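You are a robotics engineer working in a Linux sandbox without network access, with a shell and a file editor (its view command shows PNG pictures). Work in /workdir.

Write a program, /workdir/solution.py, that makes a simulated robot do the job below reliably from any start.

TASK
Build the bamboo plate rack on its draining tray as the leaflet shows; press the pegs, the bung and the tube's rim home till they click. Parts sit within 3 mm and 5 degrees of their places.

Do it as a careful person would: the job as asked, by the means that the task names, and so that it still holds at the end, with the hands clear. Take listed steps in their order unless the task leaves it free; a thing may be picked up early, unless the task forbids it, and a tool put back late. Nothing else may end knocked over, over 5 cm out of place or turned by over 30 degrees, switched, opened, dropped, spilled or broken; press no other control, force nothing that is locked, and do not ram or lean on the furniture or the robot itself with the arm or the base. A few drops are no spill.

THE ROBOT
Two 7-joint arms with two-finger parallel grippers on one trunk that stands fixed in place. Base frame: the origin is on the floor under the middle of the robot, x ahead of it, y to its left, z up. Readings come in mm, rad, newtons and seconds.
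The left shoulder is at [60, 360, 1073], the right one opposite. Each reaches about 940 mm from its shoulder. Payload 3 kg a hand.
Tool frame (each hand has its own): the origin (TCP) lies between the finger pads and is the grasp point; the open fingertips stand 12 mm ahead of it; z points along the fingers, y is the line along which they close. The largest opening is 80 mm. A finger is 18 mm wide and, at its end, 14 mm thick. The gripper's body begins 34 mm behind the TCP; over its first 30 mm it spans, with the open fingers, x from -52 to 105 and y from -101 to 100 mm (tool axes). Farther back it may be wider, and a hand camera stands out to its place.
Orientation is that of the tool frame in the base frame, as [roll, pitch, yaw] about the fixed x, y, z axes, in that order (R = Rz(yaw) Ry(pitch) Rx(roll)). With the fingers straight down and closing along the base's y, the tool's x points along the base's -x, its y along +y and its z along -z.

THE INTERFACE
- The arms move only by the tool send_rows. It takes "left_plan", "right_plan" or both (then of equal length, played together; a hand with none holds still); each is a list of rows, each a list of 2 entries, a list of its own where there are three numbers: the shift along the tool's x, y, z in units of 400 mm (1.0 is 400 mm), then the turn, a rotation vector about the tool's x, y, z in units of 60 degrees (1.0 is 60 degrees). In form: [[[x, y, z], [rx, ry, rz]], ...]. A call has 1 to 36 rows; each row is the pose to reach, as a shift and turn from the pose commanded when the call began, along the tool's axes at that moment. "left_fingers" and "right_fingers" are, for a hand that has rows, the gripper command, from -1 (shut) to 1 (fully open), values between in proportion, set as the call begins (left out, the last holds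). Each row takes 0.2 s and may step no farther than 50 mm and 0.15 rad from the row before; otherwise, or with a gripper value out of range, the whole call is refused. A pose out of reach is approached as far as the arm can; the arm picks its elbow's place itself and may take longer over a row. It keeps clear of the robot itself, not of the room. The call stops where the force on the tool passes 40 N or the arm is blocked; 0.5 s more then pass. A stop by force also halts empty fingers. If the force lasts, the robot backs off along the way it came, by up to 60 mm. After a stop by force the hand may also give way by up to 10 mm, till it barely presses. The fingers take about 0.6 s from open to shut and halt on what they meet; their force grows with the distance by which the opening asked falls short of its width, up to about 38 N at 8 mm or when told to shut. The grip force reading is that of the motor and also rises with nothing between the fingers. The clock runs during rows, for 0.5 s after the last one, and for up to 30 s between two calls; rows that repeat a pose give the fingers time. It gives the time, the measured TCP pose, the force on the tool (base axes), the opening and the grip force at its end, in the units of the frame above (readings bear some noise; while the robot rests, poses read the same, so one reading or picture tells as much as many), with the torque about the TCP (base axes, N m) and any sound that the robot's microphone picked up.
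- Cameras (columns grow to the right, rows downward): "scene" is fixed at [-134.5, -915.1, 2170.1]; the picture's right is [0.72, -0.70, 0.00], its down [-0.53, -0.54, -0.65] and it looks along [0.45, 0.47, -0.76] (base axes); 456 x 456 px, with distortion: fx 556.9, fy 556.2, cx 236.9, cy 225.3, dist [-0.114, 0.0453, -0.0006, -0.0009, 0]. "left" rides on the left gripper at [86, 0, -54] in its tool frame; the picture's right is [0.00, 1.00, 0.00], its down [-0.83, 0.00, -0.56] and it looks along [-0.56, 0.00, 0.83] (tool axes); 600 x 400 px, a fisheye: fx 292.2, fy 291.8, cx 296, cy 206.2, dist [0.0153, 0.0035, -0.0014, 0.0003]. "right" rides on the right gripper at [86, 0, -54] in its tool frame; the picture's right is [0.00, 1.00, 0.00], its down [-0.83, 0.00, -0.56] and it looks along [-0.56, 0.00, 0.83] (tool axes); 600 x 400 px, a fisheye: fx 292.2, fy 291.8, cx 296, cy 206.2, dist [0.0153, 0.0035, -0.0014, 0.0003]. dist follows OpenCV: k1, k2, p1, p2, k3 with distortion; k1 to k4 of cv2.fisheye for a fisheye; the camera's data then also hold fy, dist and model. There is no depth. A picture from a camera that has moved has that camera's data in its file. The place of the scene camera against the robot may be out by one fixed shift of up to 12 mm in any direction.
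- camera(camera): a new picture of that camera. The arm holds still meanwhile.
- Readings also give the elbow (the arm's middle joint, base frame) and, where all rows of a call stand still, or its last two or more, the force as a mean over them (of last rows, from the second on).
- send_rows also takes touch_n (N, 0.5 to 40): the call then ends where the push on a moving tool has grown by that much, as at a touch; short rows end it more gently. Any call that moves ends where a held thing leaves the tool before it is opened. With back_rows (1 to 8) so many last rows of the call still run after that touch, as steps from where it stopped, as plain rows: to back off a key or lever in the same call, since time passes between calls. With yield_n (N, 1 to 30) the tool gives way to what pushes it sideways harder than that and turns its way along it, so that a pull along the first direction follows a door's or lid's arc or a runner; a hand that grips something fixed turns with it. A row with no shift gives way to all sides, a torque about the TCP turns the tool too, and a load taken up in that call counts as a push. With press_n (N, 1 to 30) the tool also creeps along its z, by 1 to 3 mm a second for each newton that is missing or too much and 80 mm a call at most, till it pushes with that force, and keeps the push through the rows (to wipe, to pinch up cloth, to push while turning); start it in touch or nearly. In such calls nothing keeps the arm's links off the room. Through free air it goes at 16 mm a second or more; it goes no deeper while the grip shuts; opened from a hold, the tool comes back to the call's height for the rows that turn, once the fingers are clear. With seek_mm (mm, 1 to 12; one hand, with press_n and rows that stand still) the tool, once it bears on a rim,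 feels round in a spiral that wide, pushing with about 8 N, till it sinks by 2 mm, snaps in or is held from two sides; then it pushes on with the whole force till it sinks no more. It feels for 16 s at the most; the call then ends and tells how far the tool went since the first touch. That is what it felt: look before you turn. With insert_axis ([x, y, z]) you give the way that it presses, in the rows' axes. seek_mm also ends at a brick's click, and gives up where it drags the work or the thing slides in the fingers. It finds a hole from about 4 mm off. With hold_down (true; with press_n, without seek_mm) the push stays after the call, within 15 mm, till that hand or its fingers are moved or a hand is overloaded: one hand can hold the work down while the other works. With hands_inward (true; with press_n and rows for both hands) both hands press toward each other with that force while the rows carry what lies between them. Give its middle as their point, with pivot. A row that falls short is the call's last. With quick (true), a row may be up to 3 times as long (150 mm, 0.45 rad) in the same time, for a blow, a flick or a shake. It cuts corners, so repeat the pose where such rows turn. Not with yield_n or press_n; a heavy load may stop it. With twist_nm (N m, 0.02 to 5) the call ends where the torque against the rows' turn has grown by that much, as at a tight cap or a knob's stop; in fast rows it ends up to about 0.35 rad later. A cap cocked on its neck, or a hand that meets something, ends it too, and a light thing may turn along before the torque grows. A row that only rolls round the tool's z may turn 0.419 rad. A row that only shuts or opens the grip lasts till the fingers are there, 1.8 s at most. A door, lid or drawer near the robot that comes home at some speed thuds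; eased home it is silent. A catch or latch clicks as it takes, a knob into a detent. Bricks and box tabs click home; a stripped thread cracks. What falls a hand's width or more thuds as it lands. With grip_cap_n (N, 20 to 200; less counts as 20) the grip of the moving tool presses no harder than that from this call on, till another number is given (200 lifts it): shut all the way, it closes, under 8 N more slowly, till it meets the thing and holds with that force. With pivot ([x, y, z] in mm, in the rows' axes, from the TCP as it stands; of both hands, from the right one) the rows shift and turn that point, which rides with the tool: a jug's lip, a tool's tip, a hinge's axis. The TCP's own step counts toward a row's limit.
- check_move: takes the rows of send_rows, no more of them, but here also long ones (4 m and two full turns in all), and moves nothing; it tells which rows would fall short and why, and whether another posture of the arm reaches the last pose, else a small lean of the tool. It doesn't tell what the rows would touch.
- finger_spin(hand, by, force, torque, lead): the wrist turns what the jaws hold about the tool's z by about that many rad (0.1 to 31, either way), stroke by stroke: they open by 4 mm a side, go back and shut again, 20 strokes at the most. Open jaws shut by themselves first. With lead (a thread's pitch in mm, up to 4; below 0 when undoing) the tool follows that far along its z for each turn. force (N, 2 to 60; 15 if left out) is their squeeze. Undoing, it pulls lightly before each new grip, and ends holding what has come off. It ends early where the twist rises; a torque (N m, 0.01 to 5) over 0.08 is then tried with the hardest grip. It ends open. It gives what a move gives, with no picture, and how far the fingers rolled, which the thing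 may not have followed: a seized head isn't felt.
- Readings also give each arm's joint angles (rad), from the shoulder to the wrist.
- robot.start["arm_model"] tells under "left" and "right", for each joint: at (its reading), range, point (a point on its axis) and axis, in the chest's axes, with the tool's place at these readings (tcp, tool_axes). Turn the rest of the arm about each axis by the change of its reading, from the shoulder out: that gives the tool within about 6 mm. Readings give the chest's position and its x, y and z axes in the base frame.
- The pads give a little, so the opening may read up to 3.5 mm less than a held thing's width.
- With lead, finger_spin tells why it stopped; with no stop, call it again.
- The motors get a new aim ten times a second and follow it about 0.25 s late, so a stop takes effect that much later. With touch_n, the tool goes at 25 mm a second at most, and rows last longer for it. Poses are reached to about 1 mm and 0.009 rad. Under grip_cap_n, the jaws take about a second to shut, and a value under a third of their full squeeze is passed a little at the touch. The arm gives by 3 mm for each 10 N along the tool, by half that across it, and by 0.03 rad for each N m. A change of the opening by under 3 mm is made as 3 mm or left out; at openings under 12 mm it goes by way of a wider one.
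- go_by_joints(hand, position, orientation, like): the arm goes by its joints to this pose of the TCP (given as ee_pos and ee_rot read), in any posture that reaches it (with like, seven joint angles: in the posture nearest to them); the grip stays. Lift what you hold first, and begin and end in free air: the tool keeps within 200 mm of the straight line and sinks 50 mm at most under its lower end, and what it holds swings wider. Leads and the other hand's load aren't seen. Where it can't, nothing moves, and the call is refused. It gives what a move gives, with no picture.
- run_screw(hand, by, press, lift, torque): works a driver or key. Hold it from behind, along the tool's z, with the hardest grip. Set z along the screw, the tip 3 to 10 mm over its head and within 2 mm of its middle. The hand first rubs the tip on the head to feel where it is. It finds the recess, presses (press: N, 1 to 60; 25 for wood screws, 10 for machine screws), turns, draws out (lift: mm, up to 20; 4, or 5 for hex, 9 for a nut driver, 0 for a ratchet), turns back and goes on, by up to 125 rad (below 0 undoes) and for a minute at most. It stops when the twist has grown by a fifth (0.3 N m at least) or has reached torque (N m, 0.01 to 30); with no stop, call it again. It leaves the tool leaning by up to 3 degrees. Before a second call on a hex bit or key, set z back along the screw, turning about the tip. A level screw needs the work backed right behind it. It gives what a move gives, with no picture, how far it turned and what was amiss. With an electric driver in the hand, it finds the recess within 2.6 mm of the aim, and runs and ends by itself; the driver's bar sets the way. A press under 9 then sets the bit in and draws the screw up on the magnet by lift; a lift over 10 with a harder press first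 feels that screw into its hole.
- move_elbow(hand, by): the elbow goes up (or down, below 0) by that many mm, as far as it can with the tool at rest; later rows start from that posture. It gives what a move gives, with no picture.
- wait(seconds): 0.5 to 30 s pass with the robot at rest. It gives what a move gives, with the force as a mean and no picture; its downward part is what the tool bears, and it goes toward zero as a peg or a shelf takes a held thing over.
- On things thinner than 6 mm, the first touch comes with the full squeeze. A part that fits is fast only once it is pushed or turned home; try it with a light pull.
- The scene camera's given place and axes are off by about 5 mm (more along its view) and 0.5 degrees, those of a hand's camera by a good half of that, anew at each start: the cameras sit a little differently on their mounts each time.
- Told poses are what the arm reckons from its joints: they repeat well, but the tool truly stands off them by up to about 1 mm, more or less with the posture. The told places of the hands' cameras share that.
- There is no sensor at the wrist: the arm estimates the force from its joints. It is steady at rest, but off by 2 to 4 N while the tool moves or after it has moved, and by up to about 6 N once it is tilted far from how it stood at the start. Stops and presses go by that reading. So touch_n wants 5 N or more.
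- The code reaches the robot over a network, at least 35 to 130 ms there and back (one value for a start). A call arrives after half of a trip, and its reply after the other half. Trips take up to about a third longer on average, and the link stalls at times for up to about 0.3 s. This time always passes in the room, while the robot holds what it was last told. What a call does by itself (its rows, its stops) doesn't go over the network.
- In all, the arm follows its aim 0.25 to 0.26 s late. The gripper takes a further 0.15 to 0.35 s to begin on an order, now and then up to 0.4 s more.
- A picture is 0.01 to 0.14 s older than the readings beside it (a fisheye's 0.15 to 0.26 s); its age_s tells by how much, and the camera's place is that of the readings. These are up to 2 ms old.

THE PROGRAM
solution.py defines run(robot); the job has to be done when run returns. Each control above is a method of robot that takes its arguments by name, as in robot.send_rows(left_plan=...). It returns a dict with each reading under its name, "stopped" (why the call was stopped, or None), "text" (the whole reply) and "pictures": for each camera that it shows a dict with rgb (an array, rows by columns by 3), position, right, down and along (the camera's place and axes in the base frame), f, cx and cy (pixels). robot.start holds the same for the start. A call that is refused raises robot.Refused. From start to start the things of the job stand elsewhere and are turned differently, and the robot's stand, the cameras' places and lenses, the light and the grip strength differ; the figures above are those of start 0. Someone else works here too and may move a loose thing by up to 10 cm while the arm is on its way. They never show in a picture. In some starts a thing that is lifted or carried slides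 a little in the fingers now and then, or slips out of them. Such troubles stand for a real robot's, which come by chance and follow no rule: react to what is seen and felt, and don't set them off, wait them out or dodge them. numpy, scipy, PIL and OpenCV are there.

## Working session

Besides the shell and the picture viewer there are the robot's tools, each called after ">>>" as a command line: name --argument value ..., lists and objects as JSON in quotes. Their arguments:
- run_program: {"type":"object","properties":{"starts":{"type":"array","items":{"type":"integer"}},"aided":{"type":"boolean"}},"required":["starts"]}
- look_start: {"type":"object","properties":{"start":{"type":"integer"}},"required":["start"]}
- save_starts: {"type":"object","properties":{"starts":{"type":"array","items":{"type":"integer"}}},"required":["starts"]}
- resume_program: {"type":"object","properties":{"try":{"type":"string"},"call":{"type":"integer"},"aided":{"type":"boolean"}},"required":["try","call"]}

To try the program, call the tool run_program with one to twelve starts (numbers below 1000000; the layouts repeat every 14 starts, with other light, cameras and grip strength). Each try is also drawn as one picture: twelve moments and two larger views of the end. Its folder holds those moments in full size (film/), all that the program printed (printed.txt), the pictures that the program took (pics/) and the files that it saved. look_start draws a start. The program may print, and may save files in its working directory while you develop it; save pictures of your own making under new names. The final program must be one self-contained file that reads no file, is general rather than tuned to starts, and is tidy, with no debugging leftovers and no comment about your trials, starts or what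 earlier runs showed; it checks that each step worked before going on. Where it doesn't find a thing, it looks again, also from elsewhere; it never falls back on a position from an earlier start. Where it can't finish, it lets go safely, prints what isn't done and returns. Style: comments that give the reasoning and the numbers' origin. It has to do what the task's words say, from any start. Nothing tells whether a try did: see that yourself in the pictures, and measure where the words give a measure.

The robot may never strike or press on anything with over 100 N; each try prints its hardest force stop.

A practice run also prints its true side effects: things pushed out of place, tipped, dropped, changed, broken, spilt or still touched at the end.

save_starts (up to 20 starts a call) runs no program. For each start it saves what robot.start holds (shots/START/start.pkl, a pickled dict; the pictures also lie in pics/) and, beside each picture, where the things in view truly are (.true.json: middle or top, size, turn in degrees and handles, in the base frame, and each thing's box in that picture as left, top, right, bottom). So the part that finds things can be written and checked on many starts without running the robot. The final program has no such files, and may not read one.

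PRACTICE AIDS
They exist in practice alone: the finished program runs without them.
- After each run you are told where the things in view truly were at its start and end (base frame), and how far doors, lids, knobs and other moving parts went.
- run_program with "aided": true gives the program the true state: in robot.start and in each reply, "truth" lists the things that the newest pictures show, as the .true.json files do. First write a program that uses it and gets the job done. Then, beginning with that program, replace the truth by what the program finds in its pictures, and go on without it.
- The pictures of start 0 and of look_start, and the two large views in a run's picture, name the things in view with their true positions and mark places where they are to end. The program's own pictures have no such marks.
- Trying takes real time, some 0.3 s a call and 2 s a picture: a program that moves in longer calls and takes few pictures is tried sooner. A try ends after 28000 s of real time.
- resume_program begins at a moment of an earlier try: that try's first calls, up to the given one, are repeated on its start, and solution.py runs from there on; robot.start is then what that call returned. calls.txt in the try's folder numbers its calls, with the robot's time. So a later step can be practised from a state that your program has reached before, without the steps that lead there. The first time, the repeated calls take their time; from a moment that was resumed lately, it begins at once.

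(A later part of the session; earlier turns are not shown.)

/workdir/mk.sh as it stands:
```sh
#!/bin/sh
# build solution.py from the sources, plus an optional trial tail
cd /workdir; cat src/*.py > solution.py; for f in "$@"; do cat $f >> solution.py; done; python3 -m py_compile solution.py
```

```bash
cd /workdir; cat src/e_plan.py
```

```text
# ----------------------------------------------------------------------------
# Planning: which hand takes a part, and how, so that it can also put it down.
# ----------------------------------------------------------------------------

# width: across the jaws; opening: of the jaws on the way in and out; tip: of the fingers above the part's underside;
# period: the turn after which it fits its seat again; entry: how far it sinks into the seat.
Grip = namedtuple("Grip", "width opening tip period entry")
GRIPS = {
    "foot": Grip(20.0, 38.0, 10.5, 180, BRACKET_TOP - TRAY_FLOOR),
    "rail": Grip(22.0, 42.0, 6.0, 180, FOOT_HEIGHT - FOOT_NOTCH_FLOOR + RAIL_NOTCH),
    "peg": Grip(13.0, 28.0, 56.0, 15, TENON),
    "bung": Grip(21.0, 38.0, 9.5, 15, BUNG_STEM),
    "sieve": Grip(54.0, 68.0, 4.0, 15, SOCKET_TOP - TRAY_FLOOR),
    "tube": Grip(54.0, 72.0, 80.0, 15, SOCKET_TOP - TRAY_FLOOR - SIEVE_HEIGHT),
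    "rim": Grip(59.6, 74.0, 2.0, 180, RIM_SKIRT),
}
BARS = ("foot", "rail")
TILTS = (0.0, 20.0, 27.0, 34.0, 40.0, 45.0)
LOOK_HEIGHT = 45.0  # of the tool above a grasp, for the picture before it
Plan = namedtuple("Plan", "cost arm hold roll")


def tip_depth(tilt):
    """How far the fingers' lowest corner (12 mm ahead, 9 mm aside) lies under the TCP."""
    return 12 * np.cos(np.radians(tilt)) + 9 * np.abs(np.sin(np.radians(tilt)))


def holds_of(kind):
    """Tool poses in the part's frame (by yaw, then all the rest), and how much less good each is."""
    offsets = np.arange(-90, 91, 15) if kind == "rail" else (-62, -15, 0, 15, 62) if kind == "foot" else [0]
    choices = list(itertools.product(TILTS, offsets))
    holds = np.array([tool_pose((offset, 0, GRIPS[kind].tip + tip_depth(tilt)), 0, tilt) for tilt, offset in choices])
    costs = np.array([0.3 * (tilt / 45) ** 2 + 0.5 * (offset / 90) ** 2 for tilt, offset in choices])
    turns = np.array([pose_of(yaw=yaw) for yaw in range(0, 360, 180 if kind in BARS else 15)])
    return turns[:, None] @ holds, costs


def rolls_of(kind):
    """A bar at the end of the reach may be taken or set down leaning; 12 degrees gain 40 mm and still fit."""
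    angles = (0, -6, 6, -12, 12) if kind in BARS else (0,)
    rolls = [pose_of((0, 0, 3 + 10 * abs(np.sin(np.radians(angle)))), roll=angle) @ pose_of((0, 0, -3))
             for angle in angles]
    return np.array(rolls), np.abs(angles) / 10


def shortfall(value, least, wish):
    """0 at the wish and above, 1 at the least that will do, endless below it."""
    return np.where(value < least, np.inf, np.maximum((wish - value) / (wish - least), 0) ** 2)


def rate(arm, tools, opening, scene):
    """How awkward each tool pose is for the arm, among these things."""
    shape, tools = tools.shape[:-2], tools.reshape(-1, 4, 4)
    raised = tools.copy()
    raised[:, 2, 3] += LOOK_HEIGHT
    cost = np.zeros(len(tools))
    for poses in (raised, tools):
        reach, bend, roll, balls = arm.posture(poses)
        cost = np.maximum(cost, shortfall(reach, 4, 30) + shortfall(bend, 5, 15) + shortfall(roll, 22, 45))
    able = np.isfinite(cost)
    points = hand_points(opening)
    world = points @ tools[able, :3, :3].transpose(0, 2, 1) + tools[able, None, :3, 3]
    tips = points[:, 2] > -10
    # The fingertips work close to what carries the part, whose place is known best.
    fixed = [thing for thing in scene if thing.lineage()[-1].kind == "tray" and thing.kind != "peg"]
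    loose = [thing for thing in scene if thing not in fixed]
    near = np.minimum(clearance(world[:, tips], 0, fixed, 1.0), world[:, tips, 2].min(axis=1) - TABLE_Z)
    room = np.min([clearance(world[:, tips], 0, loose, 12.0), clearance(world[:, ~tips], 2, scene, 12.0),
                   world[:, ~tips, 2].min(axis=1) - 2 - TABLE_Z, clearance(balls[able], 62, scene, 12.0)], axis=0)
    cost[able] += np.where(near < 0.5, np.inf, shortfall(room, 2.5, 12))
    return cost.reshape(shape)


def rate_picks(arm, kind, pose, scene):
    """For each hold, the cost of taking a part from this pose, and the best roll to take it with."""
    (holds, costs), (rolls, roll_costs) = holds_of(kind), rolls_of(kind)
    rated = rate(arm, pose @ rolls[:, None, None] @ holds, GRIPS[kind].opening, scene) + roll_costs[:, None, None]
    return rated.min(axis=0) + costs, rolls[rated.argmin(axis=0)]


def rate_puts(arm, kind, pose, holds, scene):
    """For each of these holds, the cost of setting a part down at this pose, and the best roll and turn for it."""
    rolls, roll_costs = rolls_of(kind)
    turns = np.array([pose_of(yaw=yaw) for yaw in range(0, 360, GRIPS[kind].period)])
    tools = pose @ rolls[:, None, None] @ turns[:, None] @ holds
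    rated = (rate(arm, tools, GRIPS[kind].opening, scene) + roll_costs[:, None, None]).reshape(-1, len(holds))
    roll, turn = np.divmod(rated.argmin(axis=0), len(turns))
    return rated.min(axis=0), rolls[roll], turns[turn]


def rate_all_puts(arm, kind, pose, scene):
    """The same costs for all holds; those that differ by the part's period cost the same."""
    holds, _ = holds_of(kind)
    repeats = 360 // GRIPS[kind].period
    distinct = holds[:len(holds) // repeats]
    costs = rate_puts(arm, kind, pose, distinct.reshape(-1, 4, 4), scene)[0]
    return np.tile(costs.reshape(distinct.shape[:2]), (repeats, 1))


def cheapest(kind, picks, puts):
    """The best plan from each arm's costs of taking and of setting down."""
    plans = []
    for arm, (costs, rolls) in picks.items():
        total = costs + puts[arm]
        index = np.unravel_index(total.argmin(), total.shape)
        plans.append(Plan(total[index], arm, holds_of(kind)[0][index], rolls[index]))
    return min(plans, key=lambda plan: plan.cost)


def resting_places(kind, scene, table):
    """Free places on the table, in the zone that both arms reach."""
    yaws = range(0, 180, 30) if kind in BARS else range(0, 180, 60) if kind == "rim" else (0,)
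    for x, y, yaw in itertools.product(range(540, 821, 40), range(-320, 321, 40), yaws):
        thing = Thing(kind, pose_of((x, y, TABLE_Z), yaw))
        if inside(table, thing.points) > 20 and not overlaps(thing, scene, depth=-22.0):
            yield thing.pose


DETOUR = 2.0  # the cost of putting a part down on the way and taking it anew


def plan_move(arms, part, seat, scene, table):
    """How to take the part, and where to: its seat, or a resting place if no one hold serves both ends."""
    kind, scene = part.kind, [thing for thing in scene if thing is not part]
    picks = {arm: rate_picks(arm, kind, part.pose, scene) for arm in arms}
    puts = {arm: rate_all_puts(arm, kind, seat.pose, scene) for arm in arms}
    best, goal = cheapest(kind, picks, puts), seat
    least = DETOUR + min(costs.min() for costs, _ in picks.values()) + min(costs.min() for costs in puts.values())
    if kind == "peg" or best.cost <= least:  # a peg does not stand safely by itself
        return best, goal
    places = sorted(resting_places(kind, scene, table), key=lambda pose: np.hypot(pose[0, 3] - 500, pose[1, 3]))
    for pose in places[:60]:
        first = cheapest(kind, picks, {arm: rate_all_puts(arm, kind, pose, scene) for arm in arms})
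        if first.cost + DETOUR < best.cost:
            second = cheapest(kind, {arm: rate_picks(arm, kind, pose, scene) for arm in arms}, puts)
            if first.cost + second.cost + DETOUR < best.cost:
                best, goal = first._replace(cost=first.cost + second.cost + DETOUR), Thing(kind, pose)
    return best, goal
```

```bash
cd /workdir; cat src/f_job.py; cat dev.py; cat v.py; cat lg
```

```text
# ----------------------------------------------------------------------------
# The job.
# ----------------------------------------------------------------------------

COUNTS = {"tube": 1, "holder": 1, "rail": 2, "foot": 2, "bung": 1, "rim": 1, "sieve": 1}
PEG_IN_HOLDER = 3.5  # height of a peg's lower end above the table
PRESSED = ("bung", "peg", "rim")


class Trouble(Exception):
    """A step did not work."""


def raised(pose, by):
    return shifted(pose, by * UP)


def miss_of(pose, goal):
    """Shift (mm) and turn (degrees) from a pose to its goal, in the goal's axes."""
    twist = to_twist(inverse(goal) @ pose)
    return twist[:3], np.degrees(twist[3:])


def note(*words):
    pass


class Job:
    def __init__(self, robot):
        self.link = Link(robot)
        self.arms = [Arm(self.link, side) for side in ("left", "right")]
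        self.scene, self.tray, self.table = [], None, None
        self.working = None

    # -- moving about ---------------------------------------------------------

    def held_by(self, arm):
        return [thing for thing in self.scene if thing.parent is arm]

    def room_on(self, arm, way):
        """The least room that the hand and its load have at each of these poses."""
        held = self.held_by(arm)
        points = np.vstack([hand_points(arm.gap)] + [apply(thing.local, thing.shape.points[::4]) for thing in held])
        way = np.array(way)
        world = points @ way[:, :3, :3].transpose(0, 2, 1) + way[:, None, :3, 3]
        things = [thing for thing in self.scene if thing not in held]
        return np.min([clearance(world, 0, things), clearance(arm.posture(way)[3], 62, things),
                       world[..., 2].min(axis=1) - TABLE_Z], axis=0)

    def travel(self, arm, goal, opening=None, settle=2):
        """Up, across and down. A load is carried as low as is clear, in case it should slip."""
        self.clear_for(arm)
        start = arm.aim
        lowest = max(start[2, 3], goal[2, 3])
        if np.linalg.norm((goal - start)[:2, 3]) > 60 and not self.held_by(arm):
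            lowest = max(lowest, TABLE_Z + 150)  # over everything, wherever it may have been moved to
        for height in np.arange(lowest, lowest + 200, 12):
            ends = [raised(tool, height - tool[2, 3]) for tool in (start, goal)]
            ends = [arm.within_reach(tool, 4) if height > TABLE_Z + 140 else tool for tool in ends]
            if self.room_on(arm, [ends[0]] + arm.line(*ends, step=20, spare=12)).min() > 18:
                break
        way = arm.line(start, ends[0], step=25) + arm.line(*ends, spare=12) + arm.line(ends[1], goal, step=25)
        self.go(arm, way, opening=opening, settle=settle)

    def go(self, arm, way, **options):
        stopped = arm.follow(way, **options)
        shift, turn = miss_of(arm.tool, way[-1])
        if stopped or np.linalg.norm(shift) > 6 or np.linalg.norm(turn) > 3:
            raise Trouble(stopped or "the arm fell short of its way")

    def clear_for(self, arm):
        """One hand works at a time; the other waits beside the table's front corner."""
        if self.working not in (None, arm):
            self.park(self.working)
        self.working = arm

    def park(self, arm):
        self.travel(arm, tool_pose((400, arm.sign * 480, 1080), 0), settle=0)
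        self.working = None

    # -- looking --------------------------------------------------------------

    def survey(self):
        """Look at the table from above and at the tray from two sides; find everything and calibrate the cameras."""
        pictures = []
        for arm in self.arms:
            self.park(arm)
        for arm in self.arms:
            for x, y, z, yaw, tilt in ((690, 470, 1030, -180, 34), (720, 260, 1030, -180, 34), (690, 50, 1030, -180, 34),
                                       (720, 40, 880, -180, 0), (720, 40, 880, -90, 0), (720, 40, 880, 0, 0)):
                self.travel(arm, tool_pose((x, arm.sign * y, z), arm.sign * yaw, tilt))
                pictures.append(arm.picture())
        self.tray = search(pictures, "tray", [], candidates=2)
        self.scene = [self.tray]
        self.calibrate(pictures, (10, 6, 4, 3))
        self.table = find_table(pictures)
        self.scene += filter(None, [find_leaflet(pictures)])
        for kind, count in COUNTS.items():
            for _ in range(count):
                thing = search(pictures, kind, self.scene, self.table)
                self.scene.append(thing)
                if kind == "holder":
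                    self.scene += [Thing("peg", thing.pose @ pose_of((*at, PEG_IN_HOLDER)), parent=thing)
                                   for at in HOLDER_HOLES]
        self.calibrate(pictures, (4, 3, 2.5))

    def calibrate(self, pictures, reaches):
        things = [lying_flat(thing) for thing in self.scene if thing.parent is None and thing.kind != "leaflet"]
        mounts = [Unknown(arm.mount, (3, 3, 5), 0.4, np.eye(4)) for arm in self.arms]
        fit(pictures, things + mounts + [swaying(picture) for picture in pictures], self.scene, reaches)

    def family(self, thing):
        return [other for other in self.scene if thing in other.lineage()]

    def refit(self, picture, thing):
        """Fit a thing on the table, with all that sits in it, to a near picture; tells whether it is there."""
        before = thing.pose
        fit([picture], [lying_flat(thing)], self.scene, (24, 12, 6, 3))
        share, total = agreement([picture], thing, self.scene, within=2.5)
        note("refit", thing.kind, miss_of(thing.pose, before), share, total, picture)
        if share < 0.5:
            thing.pose = before
        return share >= 0.5

    def find_again(self, arm, thing):
        """Look for a thing from above where it was last seen, then from farther and farther off."""
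        pictures, rest = [], [other for other in self.scene if thing not in other.lineage()]
        for dx, dy in ((0, 0), (-60, 120), (-60, -120)):
            x, y = thing.middle[:2] + [dx - 45, dy]
            self.travel(arm, arm.within_reach(tool_pose((x, y, TABLE_Z + 230), 180, 34)))
            pictures.append(arm.picture())
            found = search(pictures, thing.kind, rest, self.table)
            note("find", thing.kind, found.pose[:3, 3] if found else None, pictures[-1])
            if found:
                # The holder looks the same from both ends, but its pegs stay where they are in it.
                turned = thing.kind == "holder" and abs(wrapped(yaw_of(found.pose) - yaw_of(thing.pose))) > 90
                thing.pose = found.pose @ pose_of(yaw=180 * turned)
                return
        raise Trouble(f"the {thing.kind} is nowhere to be seen")

    # -- handling -------------------------------------------------------------

    def take(self, part, plan):
        arm, grip = plan.arm, GRIPS[part.kind]
        self.travel(arm, raised(part.pose @ plan.roll @ plan.hold, LOOK_HEIGHT), grip.opening)
        root, expected = part.lineage()[-1], part.middle
        if not self.refit(arm.picture(), root):
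            self.find_again(arm, root)
            return False
        if np.linalg.norm(part.middle - expected) > 6:
            return False
        grasp = part.pose @ plan.roll @ plan.hold
        self.go(arm, arm.line(arm.aim, raised(grasp, 32), step=10))
        self.go(arm, arm.line(arm.aim, grasp, step=4), touch_n=10)
        arm.set_fingers(0)
        note("gripped", part.kind, arm.gap, miss_of(arm.tool, grasp))
        if abs(arm.gap - grip.width + 1) > 3.5:
            raise Trouble(f"the {part.kind} is not between the fingers")
        part.pose = part.pose @ plan.roll
        part.attach(arm)
        self.go(arm, arm.line(arm.aim, raised(arm.aim, 18), step=6))
        return True

    def sight(self, arm, part, seat):
        """Fit the held part and its seat in one picture, so that the camera's errors cancel."""
        picture = arm.picture()
        self.refit(picture, self.tray)
        before = part.pose, seat.pose
        loose = (2.0, 2.0, 2.0) if part.kind in BARS else (2.0, 2.0, 0.3)
        unknowns = [swaying(picture), Unknown(part, loose, (1.0, 1.0, 1.0), pose_of(part.pose[:3, 3]))]
        unknowns += [lying_flat(thing, *((5, 3) if thing is self.tray else (0.7, 0.4))) for thing in seat.lineage()[1:]]
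        fit([picture], unknowns, self.scene, (8, 4, 3, 2.5))
        note("sight", part.kind, miss_of(part.pose, before[0]), miss_of(seat.pose, before[1]),
             agreement([picture], part, self.scene), agreement([picture], self.tray, self.scene), picture)

    def put(self, arm, part, seat):
        grip = GRIPS[part.kind]
        scene = [thing for thing in self.scene if thing is not part]
        drop = grip.entry - 3 if part.kind == "sieve" and seat.parent else 0
        cost, roll, turn = (values[0] for values in
                            rate_puts(arm, part.kind, raised(seat.pose, drop), inverse(part.local)[None], scene))
        entry = grip.entry if seat.parent else 0

        def tool_at(height):
            return raised(seat.pose @ roll @ turn, height) @ inverse(part.local)

        def height():
            return (part.pose - seat.pose @ roll)[2, 3]

        # The arm ignores turns under half a degree, so a bar arrives turned by more and is then turned true.
        askew = pose_of(yaw=1.5 * (part.kind in BARS))
        self.travel(arm, raised(seat.pose @ askew @ roll @ turn, entry + 8) @ inverse(part.local))
        if seat.parent:
            self.sight(arm, part, seat)
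        self.go(arm, [tool_at(entry + 2.5)], settle=1)
        note("ready", miss_of(part.pose, seat.pose @ roll @ turn))
        stopped = arm.move(tool_at(drop - (0 if drop else 2.5)), step=1.1, touch_n=7)
        note("lowered", part.kind, miss_of(part.pose, seat.pose @ roll @ turn), bool(stopped))
        down = list(-arm.tool[2, :3])
        if seat.parent and height() > entry - 2:
            stopped = arm.follow([arm.aim], settle=3, seek_mm=3, press_n=10, insert_axis=down)
            note("sought", part.kind, miss_of(part.pose, seat.pose @ roll @ turn))
        if seat.parent and part.kind in PRESSED:
            self.link.sounds.clear()
            stopped = arm.move(raised(arm.aim, -22), step=1.2, touch_n=28)
            note("pressed", part.kind, miss_of(part.pose, seat.pose @ roll @ turn), self.link.sounds)
        arm.set_fingers(grip.opening)
        part.attach(seat.parent)
        part.pose = seat.pose @ turn
        arm.move(raised(arm.aim, LOOK_HEIGHT), step=23, settle=2)
        picture = arm.picture()
        self.refit(picture, self.tray)
        fit([picture], [swaying(picture), lying_flat(self.tray, 3, 2), lying_flat(part, 1.5, 1, 1.5, 1.5)], self.scene, (6, 3, 2.5))
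        note("placed", part.kind, miss_of(part.pose, seat.pose @ turn), agreement([picture], part, self.scene), picture)
        flat = inverse(seat.pose) @ part.pose
        part.pose = seat.pose @ pose_of((*flat[:2, 3], 0), yaw_of(flat))

    def install(self, kind, base, local):
        seat = Thing(kind, base.pose @ local, parent=base)
        aim = Thing(kind, raised(seat.pose, GRIPS[kind].entry - 3), parent=base) if kind == "sieve" else seat
        for _ in range(6):
            parts = [thing for thing in self.scene if thing.kind == kind and thing.lineage()[-1] is not self.tray]
            plans = [(*plan_move(self.arms, part, aim, self.scene, self.table), part) for part in parts]
            plan, goal, part = min(plans, key=lambda entry: entry[0].cost)
            note("plan", kind, plan.arm.side, plan.cost, plan.arm.angles(part.pose @ plan.roll @ plan.hold), plan.hold[:3, 3], goal is aim)
            if not np.isfinite(plan.cost):
                raise Trouble(f"the {kind} is out of reach")
            if not self.take(part, plan):
                continue
            self.put(plan.arm, part, seat if goal is aim else goal)
            if goal is aim:
                return part

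    def build(self):
        tray = self.tray
        self.install("bung", tray, pose_of((*BOSS_AT, BOSS_TOP - BUNG_STEM)))
        for x in FOOT_XS:
            self.install("foot", tray, pose_of((x, 0, TRAY_FLOOR), 90))
        height = TRAY_FLOOR + FOOT_NOTCH_FLOOR - RAIL_NOTCH
        rails = [self.install("rail", tray, pose_of((RAIL_X, y, height))) for y in RAIL_YS]
        for rail in rails:
            holes = [pose_of((x, 0, RAIL_HEIGHT - TENON)) for x in HOLE_XS]
            for hole in sorted(holes, key=lambda hole: -np.linalg.norm((rail.pose @ hole)[:3, 3] - self.arms[1].shoulder)):
                self.install("peg", rail, hole)
        self.install("sieve", tray, pose_of((*SOCKET_AT, TRAY_FLOOR)))
        tube = self.install("tube", tray, pose_of((*SOCKET_AT, TRAY_FLOOR + SIEVE_HEIGHT)))
        self.install("rim", tube, inverse(tube.local) @ pose_of((*SOCKET_AT, TRAY_FLOOR + SIEVE_HEIGHT + TUBE_HEIGHT - RIM_SKIRT)))


def run(robot):
    job = Job(robot)
    try:
        job.survey()
        job.build()
        job.park(job.working)
    except Trouble as trouble:
        print("Not finished:", trouble)
import glob,os,json,sys
exec(''.join(open(f).read() for f in sorted(glob.glob('/workdir/src/*.py'))))
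import geo
from geo import montage
np.set_printoptions(precision=2,suppress=True,linewidth=170)
MOUNTS={'left':Mount(),'right':Mount()}
CAM=np.eye(4); CAM[:3,:3]=Rotation.from_matrix(np.array([[0,1,0],[-.8272,0,-.5619],[-.5619,0,.8272]]).T).as_matrix(); CAM[:3,3]=[86,0,-54]
def pic(png,gap=80):
    d=geo.load(png); side='left' if 'left' in png else 'right'
    p=Picture(d,np.eye(4),gap,MOUNTS[side]); p.tool=p.told@inverse(CAM); p.hand.pose=p.tool; p.name=png; return p
def draw(p,things,others=(),scale=2,crop=None,reach=3,gain=1.0):
    im=cv2.resize(np.clip(p.rgb[:,:,::-1]*gain,0,255).astype(np.uint8),None,fx=scale,fy=scale,interpolation=cv2.INTER_CUBIC); allp=[]
    for t in things:
        e=find_edges(p,expected_edges(p,t,[o for o in list(things)+list(others) if o is not t]),reach)
        for q,n,o,f,pl in zip(e['pixels'],e['normals'],e['offset'],e['found'],e['plain']):
            c=(0,255,0) if f and abs(o)<0.7 else (0,255,255) if f and abs(o)<1.3 else (0,0,255) if pl else (255,0,255)
            x=(q+.5)*scale-.5; cv2.circle(im,(int(x[0]*16),int(x[1]*16)),int(16*max(1,scale/3)),c,-1,cv2.LINE_AA,4); allp.append(x)
    if crop and allp:
        a=np.array(allp); lo=np.maximum(a.min(0)-crop,0).astype(int); hi=(a.max(0)+crop).astype(int); im=im[lo[1]:hi[1],lo[0]:hi[0]]
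    return np.ascontiguousarray(im[::-1,::-1])
def show(t): return '%s %s yaw %.2f lean %.2f'%(t.kind,t.pose[:3,3],yaw_of(t.pose),lean_of(t.pose))
def fitdims(ps,make,x0,others=(),pose=None,prior=2.0,iters=4,reach=3):
    """least squares over free shape numbers; make(x) -> Thing with the same sample layout"""
    x=np.array(x0,float)
    for it in range(iters):
        t=make(x); rows=[];res=[];W=[]
        for p in ps:
            e=find_edges(p,expected_edges(p,t,list(others)),reach if it else reach+2); f=e['found']
            if not f.any(): continue
            eye=apply(inverse(t.pose),p.eye); P0,_=t.shape.edges_from(eye)
            from scipy.spatial import cKDTree
            J=[]
            for k in range(len(x)):
                y=x.copy(); y[k]+=1e-3; t2=make(y); P1,_=t2.shape.edges_from(apply(inverse(t2.pose),p.eye))
                idx=cKDTree(P1).query(e['points'][f])[1]
                d=(p.project(apply(t2.pose,P1[idx]))-e['pixels'][f])/1e-3
                J.append(np.sum(d*e['normals'][f],1))
            J=np.array(J).T; ok=np.abs(J).max(1)<30
            rows.append(J[ok]); res.append(e['offset'][f][ok]); W.append(e['weight'][f][ok])
        J=np.vstack(rows); r=np.concatenate(res); w=np.concatenate(W); dx=np.zeros(len(x))
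        for sc in (2,1,0.7,0.7):
            ww=w/(1+((r-J@dx)/sc)**2)**2
            A=J.T@(J*ww[:,None])+np.eye(len(x))/prior**2
            dx=np.linalg.solve(A,J.T@(ww*r)+(np.array(x0)-x)/prior**2)
        x+=dx
    return x,np.sqrt(np.diag(np.linalg.inv(A)))*0.5
import pickle
def shots(run):
    out=[]
    files=sorted(glob.glob(f'/workdir/runs/{run}*/shots.pkl')); folder=os.path.dirname(files[0])
    cams=[int(l.split()[0]) for l in open(folder+'/calls.txt') if l.strip().endswith('camera')]
    pngs=sorted([f for f in glob.glob(folder+'/pics/*.png') if '/000_' not in f],key=lambda f:int(os.path.basename(f).split('_')[0]))
    names=dict(zip(cams,pngs))
    for s in pickle.load(open(files[0],'rb')):
        f=names[s['number']]
        m=Mount(); m.local=s['mount']; p=Picture(geo.load(f),s['tool'],s['gap'],m); p.sway.local=s['sway']; p.name=f
        scene=[Thing(k,pose) for k,pose,_ in s['scene']]
        for t,(k,pose,par) in zip(scene,s['scene']):
            t.held=isinstance(par,str)
            if isinstance(par,int): t.attach(scene[par])
        p.scene=scene; p.what=s['what']; p.kind=s['kind']; p.number=s['number']; out.append(p)
    return out
def view(run,numbers,scale=1.5,cols=2,gain=1.3):
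    ps={p.number:p for p in shots(run)}; ims=[]
    for n in numbers:
        p=ps[n]; im=draw(p,[t for t in p.scene if t.kind!='leaflet'],scale=scale,gain=gain)
        cv2.putText(im,f'{n} {p.what} {p.kind}',(5,22),0,0.7,(0,0,255),2); ims.append(im)
    montage(ims,cols)
from dev import *
a=sys.argv[1:]; ns=[int(x) for x in a[1:]]
view(a[0],ns,scale=1.5 if len(ns)<=4 else 1.0,cols=2 if len(ns)<=4 else 3)
#!/bin/sh
# compact log of a run
grep -v '^   #.*gap[0-9.]* $' /workdir/runs/$1*/log.txt | sed 's/^[^:]*log.txt://; s/stopped in row/row/; s/ ([a-z]* hand)//; s/  */ /g; s/\[ /[/g' | cut -c1-${2:-210}
```

```bash
cd /workdir; ./mk.sh tmp/log.py; ls runs; ls runs/013*; ls start0/pics; ls tmp | head -80; ./lg 013 | tail -60
```

```text
002_start1
003_start1
004_start1
006_start1
007_start1
008_start12
008_start4
008_start8
009_start0
010_start0
011_start0
012_start0
013_start0
calls.txt
film
film.png
log.txt
pics
printed.txt
shots.pkl
solution.py
000_left.json
000_left.png
000_right.json
000_right.png
000_scene.json
000_scene.png
a.png
exp1.py
log.py
m1.png
m2.png
survey.py
t1.py
t2.py
t3.py
t4.py
t5.py
t6.py
t7.py
plan bung right 0.00 [-0.02 0. 0. ] [0. 0. 21.5] True
refit bung ([-0.51 -2.72 -0. ] [0. -0. 3.31]) 1.00 41.22 pic32
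gripped bung 19.80 ([0.31 0.18 -0.5 ] [-0.09 0.11 -0.01])
refit tray ([2.54 1.18 -0. ] [-0. 0. 0.1]) 0.95 116.51 pic38
sight bung ([2.71 -1.18 0.08] [0.03 -0.19 0. ]) ([-0.24 0.09 0. ] [-0. -0. -0.03]) (0.92 29.73) (0.93 117.75) pic38
ready ([0.57 0.06 10.27] [-0.09 -0.14 -0.23])
 #40 t89.8 send r n12 {'touch_n': 7} p[693. -199.4 772.6] F[1.1 -0.2 2.1] gap20.7 row 7: TOUCH
lowered bung ([0.34 0.37 7.67] [-0.15 -0.14 -0.23]) True
 #41 t107.0 send r n4 {'seek_mm': 3, 'press_n': 10} p[695.5 -201.2 767.6] F[0.4 4.7 7.4] gap20.7 the right tool went since the first touch: [2.3, -1.8, -4.9]
sought bung ([3.23 1.04 2.66] [-0.09 0.09 -1.15])
 #42 t110.6 send r n19 {'touch_n': 28} p[695.3 -202.5 764.2] F[-1.8 0.6 5.8] gap20.8 heard: snap | row 16: TOUCH
pressed bung ([4.1 0.13 -0.74] [0.03 0.09 -0.12]) (heard: snap)
refit tray ([1.64 2.35 -0. ] [-0. 0. 0.48]) 1.00 131.36 pic45
placed bung ([-0.06 -0.11 -0.01] [0.01 -0.12 0. ]) (0.91 39.60) pic45
plan foot left 0.23 [0.96 20. 0. ] [15. 0. 24.85] True
refit foot ([-0.92 1.08 0. ] [-0. 0. 0.05]) 0.99 133.13 pic50
gripped foot 19.20 ([0.46 -0.45 -0.41] [-0.02 0.11 0.11])
refit tray ([-3.77 -2.29 -0. ] [-0. -0. 0.02]) 1.00 65.00 pic57
sight foot ([1.05 -0.66 -1.08] [-0.05 -0.97 -0.06]) ([0.17 -0.01 -0. ] [-0. 0. 0.02]) (0.91 69.22) (1.00 68.00) pic57
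ready ([0. -0.57 8.71] [0.21 -0.16 0.05])
lowered foot ([-0.3 -0.39 0.27] [0.16 -0.33 0.02]) False
refit tray ([-0.63 -0.3 0. ] [-0. -0. -0.1]) 0.99 136.62 pic62
placed foot ([0.1 -0.96 0.23] [-0.77 -1.6 -0.1 ]) (0.58 121.59) pic62
plan foot left 0.73 [-191.48 40. 0. ] [15. 0. 25.48] True
refit foot ([0.36 -0.24 0. ] [0. 0. 0.04]) 0.99 120.16 pic64
gripped foot 19.20 ([-0.11 -0.08 0.4 ] [0.03 0.11 -0.07])
refit tray ([0.92 0.52 0. ] [-0. 0. -0.01]) 0.99 116.82 pic70
sight foot ([-0.05 0.33 -0.7 ] [-0.04 -0.16 -0.28]) ([-0.05 -0.11 -0. ] [0. 0. 0.07]) (0.58 73.07) (0.97 119.09) pic70
ready ([-0.4 -0.03 9.26] [0.22 0.14 -0.04])
 #72 t167.9 send l n11 {'touch_n': 7} p[751.5 -153.3 769.4] F[1.5 0. 4.2] gap19.2 row 11: TOUCH
lowered foot ([-0.75 0.4 0.65] [-0.04 0.08 -0.16]) True
refit tray ([-0.74 0.13 0. ] [0. 0. -0.05]) 0.99 137.70 pic75
placed foot ([0.23 -0.87 -0.56] [-0.91 1.08 -0.11]) (0.61 121.93) pic75
plan rail left 2.40 [11.92 0. 0. ] [0. 0. 18.] False
refit rail ([-1.4 1.58 0. ] [-0. -0. -0.05]) 0.99 271.77 pic78
gripped rail 21.80 ([0.63 0.32 0.1 ] [-0.09 0.11 -0.02])
 #83 t218.9 send l n19 p[662.3 213.4 800.7] F[-0.8 0.4 -0.2] gap0.0 row 8: the held thing left the tool; the commanded pose is now the measured one
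```

View /workdir/start0/pics/000_scene.png

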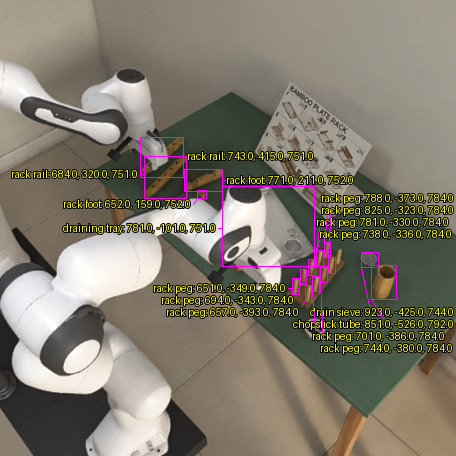

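>>> run_program --starts '[0,1,2]'

```text
start 0: the program ran to its end; ended at 340 s after 106 calls; force stops 0; side effects: rack rail1 is still touched; picture: runs/014_start0/film.png
truly, at the start (base frame, mm): draining tray middle [781.0, -101.0, 751.0], turned -109.0 degrees; rack foot middle [652.0, 159.0, 752.0], turned -179.0 degrees; rack rail middle [743.0, 415.0, 751.0], turned 12.0 degrees; rack foot middle [771.0, 211.0, 752.0], turned 169.0 degrees; rack rail middle [684.0, 320.0, 751.0], turned -165.0 degrees; drain sieve middle [923.0, -425.0, 744.0], turned 175.0 degrees; chopstick tube middle [851.0, -526.0, 792.0], turned 49.0 degrees; rack peg middle [651.0, -349.0, 784.0], turned -82.0 degrees; rack peg middle [694.0, -343.0, 784.0], turned -82.0 degrees; rack peg middle [738.0, -336.0, 784.0], turned -82.0 degrees; rack peg middle [781.0, -330.0, 784.0], turned -82.0 degrees; rack peg middle [825.0, -323.0, 784.0], turned -82.0 degrees; rack peg middle [657.0, -393.0, 784.0], turned -82.0 degrees; rack peg middle [701.0, -386.0, 784.0], turned -82.0 degrees; rack peg middle [744.0, -380.0, 784.0], turned -82.0 degrees; rack peg middle [788.0, -373.0, 784.0], turned -82.0 degrees
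truly, at the end (base frame, mm): draining tray middle [783.0, -100.0, 751.0], turned -108.0 degrees; rack foot middle [825.0, 27.0, 756.0], turned -18.0 degrees; rack rail middle [743.0, 415.0, 751.0], turned 12.0 degrees; rack foot middle [765.0, -155.0, 756.0], turned 162.0 degrees; rack rail middle [828.0, -74.0, 797.0], turned 75.0 degrees; drain sieve middle [923.0, -425.0, 744.0], turned 175.0 degrees; chopstick tube middle [851.0, -526.0, 792.0], turned 49.0 degrees; rack peg middle [651.0, -349.0, 784.0], turned -82.0 degrees; rack peg middle [694.0, -343.0, 784.0], turned -82.0 degrees; rack peg middle [738.0, -336.0, 784.0], turned -82.0 degrees; rack peg middle [781.0, -330.0, 784.0], turned -82.0 degrees; rack peg middle [825.0, -323.0, 784.0], turned -82.0 degrees; rack peg middle [657.0, -393.0, 784.0], turned -82.0 degrees; rack peg middle [701.0, -386.0, 784.0], turned -82.0 degrees; rack peg middle [744.0, -380.0, 784.0], turned -82.0 degrees; rack peg middle [788.0, -373.0, 784.0], turned -82.0 degrees
Not finished: the arm fell short of its way

start 1: the program ran to its end; ended at 622 s after 280 calls; force stops 0; side effects: none; picture: runs/014_start1/film.png
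truly, at the start (base frame, mm): draining tray middle [749.0, -100.0, 751.0], turned -88.0 degrees; rack foot middle [597.0, 28.0, 752.0], turned -105.0 degrees; rack rail middle [793.0, 184.0, 751.0], turned -8.0 degrees; rack foot middle [735.0, 126.0, 752.0], turned 2.0 degrees; rack rail middle [888.0, 377.0, 751.0], turned -147.0 degrees; drain sieve middle [562.0, -290.0, 744.0], turned -8.0 degrees; chopstick tube middle [705.0, -525.0, 792.0], turned -17.0 degrees; rack peg middle [684.0, -311.0, 784.0], turned -95.0 degrees; rack peg middle [728.0, -315.0, 784.0], turned -95.0 degrees; rack peg middle [772.0, -318.0, 784.0], turned -95.0 degrees; rack peg middle [816.0, -322.0, 784.0], turned -95.0 degrees; rack peg middle [860.0, -326.0, 784.0], turned -95.0 degrees; rack peg middle [681.0, -355.0, 784.0], turned -95.0 degrees; rack peg middle [725.0, -359.0, 784.0], turned -95.0 degrees; rack peg middle [769.0, -362.0, 784.0], turned -95.0 degrees; rack peg middle [812.0, -366.0, 784.0], turned -95.0 degrees
truly, at the end (base frame, mm): draining tray middle [756.0, -91.0, 751.0], turned -87.0 degrees; rack foot middle [750.0, 43.0, 756.0], turned -177.0 degrees; rack rail middle [793.0, -51.0, 765.0], turned -87.0 degrees; rack foot middle [760.0, -149.0, 756.0], turned 3.0 degrees; rack rail middle [717.0, -56.0, 765.0], turned 93.0 degrees; drain sieve middle [796.0, -212.0, 748.0], turned 69.0 degrees; chopstick tube middle [720.0, -466.0, 792.0], turned -31.0 degrees; rack peg middle [790.0, 21.0, 804.0], turned -57.0 degrees; rack peg middle [792.0, -15.0, 804.0], turned -87.0 degrees; rack peg middle [793.0, -51.0, 804.0], turned -102.0 degrees; rack peg middle [795.0, -86.0, 804.0], turned 18.0 degrees; rack peg middle [720.0, -91.0, 804.0],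 turned -132.0 degrees; rack peg middle [718.0, -56.0, 804.0], turned 40.0 degrees; rack peg middle [716.0, -20.0, 804.0], turned 18.0 degrees; rack peg middle [714.0, 16.0, 804.0], turned 3.0 degrees; rack peg middle [797.0, -123.0, 804.0], turned 18.0 degrees
Not finished: stopped in row 6 (right hand): the held thing left the tool; the commanded pose is now the measured one

start 2: the program ran to its end; ended at 275 s after 123 calls; force stops 0; side effects: none; picture: runs/014_start2/film.png
truly, at the start (base frame, mm): draining tray middle [762.0, -68.0, 751.0], turned -91.0 degrees; rack foot middle [601.0, 42.0, 752.0], turned -105.0 degrees; rack rail middle [754.0, 314.0, 751.0], turned 0.0 degrees; rack foot middle [833.0, 207.0, 752.0], turned 55.0 degrees; rack rail middle [731.0, 464.0, 751.0], turned -19.0 degrees; drain sieve middle [580.0, -150.0, 744.0], turned 30.0 degrees; chopstick tube middle [629.0, -369.0, 792.0], turned -37.0 degrees; rack peg middle [740.0, -285.0, 784.0], turned -91.0 degrees; rack peg middle [784.0, -285.0, 784.0], turned -91.0 degrees; rack peg middle [828.0, -286.0, 784.0], turned -91.0 degrees; rack peg middle [872.0, -287.0, 784.0], turned -91.0 degrees; rack peg middle [916.0, -287.0, 784.0], turned -91.0 degrees; rack peg middle [739.0, -328.0, 784.0], turned -91.0 degrees; rack peg middle [783.0, -329.0, 784.0], turned -91.0 degrees; rack peg middle [827.0, -330.0, 784.0], turned -91.0 degrees; rack peg middle [871.0, -331.0, 784.0], turned -91.0 degrees
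truly, at the end (base frame, mm): draining tray middle [763.0, -66.0, 751.0], turned -91.0 degrees; rack foot middle [765.0, 68.0, 756.0], turned 179.0 degrees; rack rail middle [726.0, -28.0, 765.0], turned -91.0 degrees; rack foot middle [761.0, -124.0, 756.0], turned -1.0 degrees; rack rail middle [801.0, -29.0, 765.0], turned -91.0 degrees; drain sieve middle [580.0, -150.0, 744.0], turned 30.0 degrees; chopstick tube middle [629.0, -369.0, 792.0], turned -37.0 degrees; rack peg middle [802.0, 43.0, 804.0], turned -45.0 degrees; rack peg middle [785.0, -284.0, 784.0], turned -91.0 degrees; rack peg middle [829.0, -285.0, 784.0], turned -91.0 degrees; rack peg middle [873.0, -286.0, 784.0], turned -91.0 degrees; rack peg middle [917.0, -288.0, 784.0], turned -91.0 degrees; rack peg middle [740.0, -327.0, 784.0], turned -91.0 degrees; rack peg middle [784.0, -329.0, 784.0], turned -91.0 degrees; rack peg middle [828.0, -329.0, 784.0], turned -91.0 degrees; rack peg middle [872.0, -330.0, 784.0], turned -91.0 degrees
Not finished: the peg is out of reach
```

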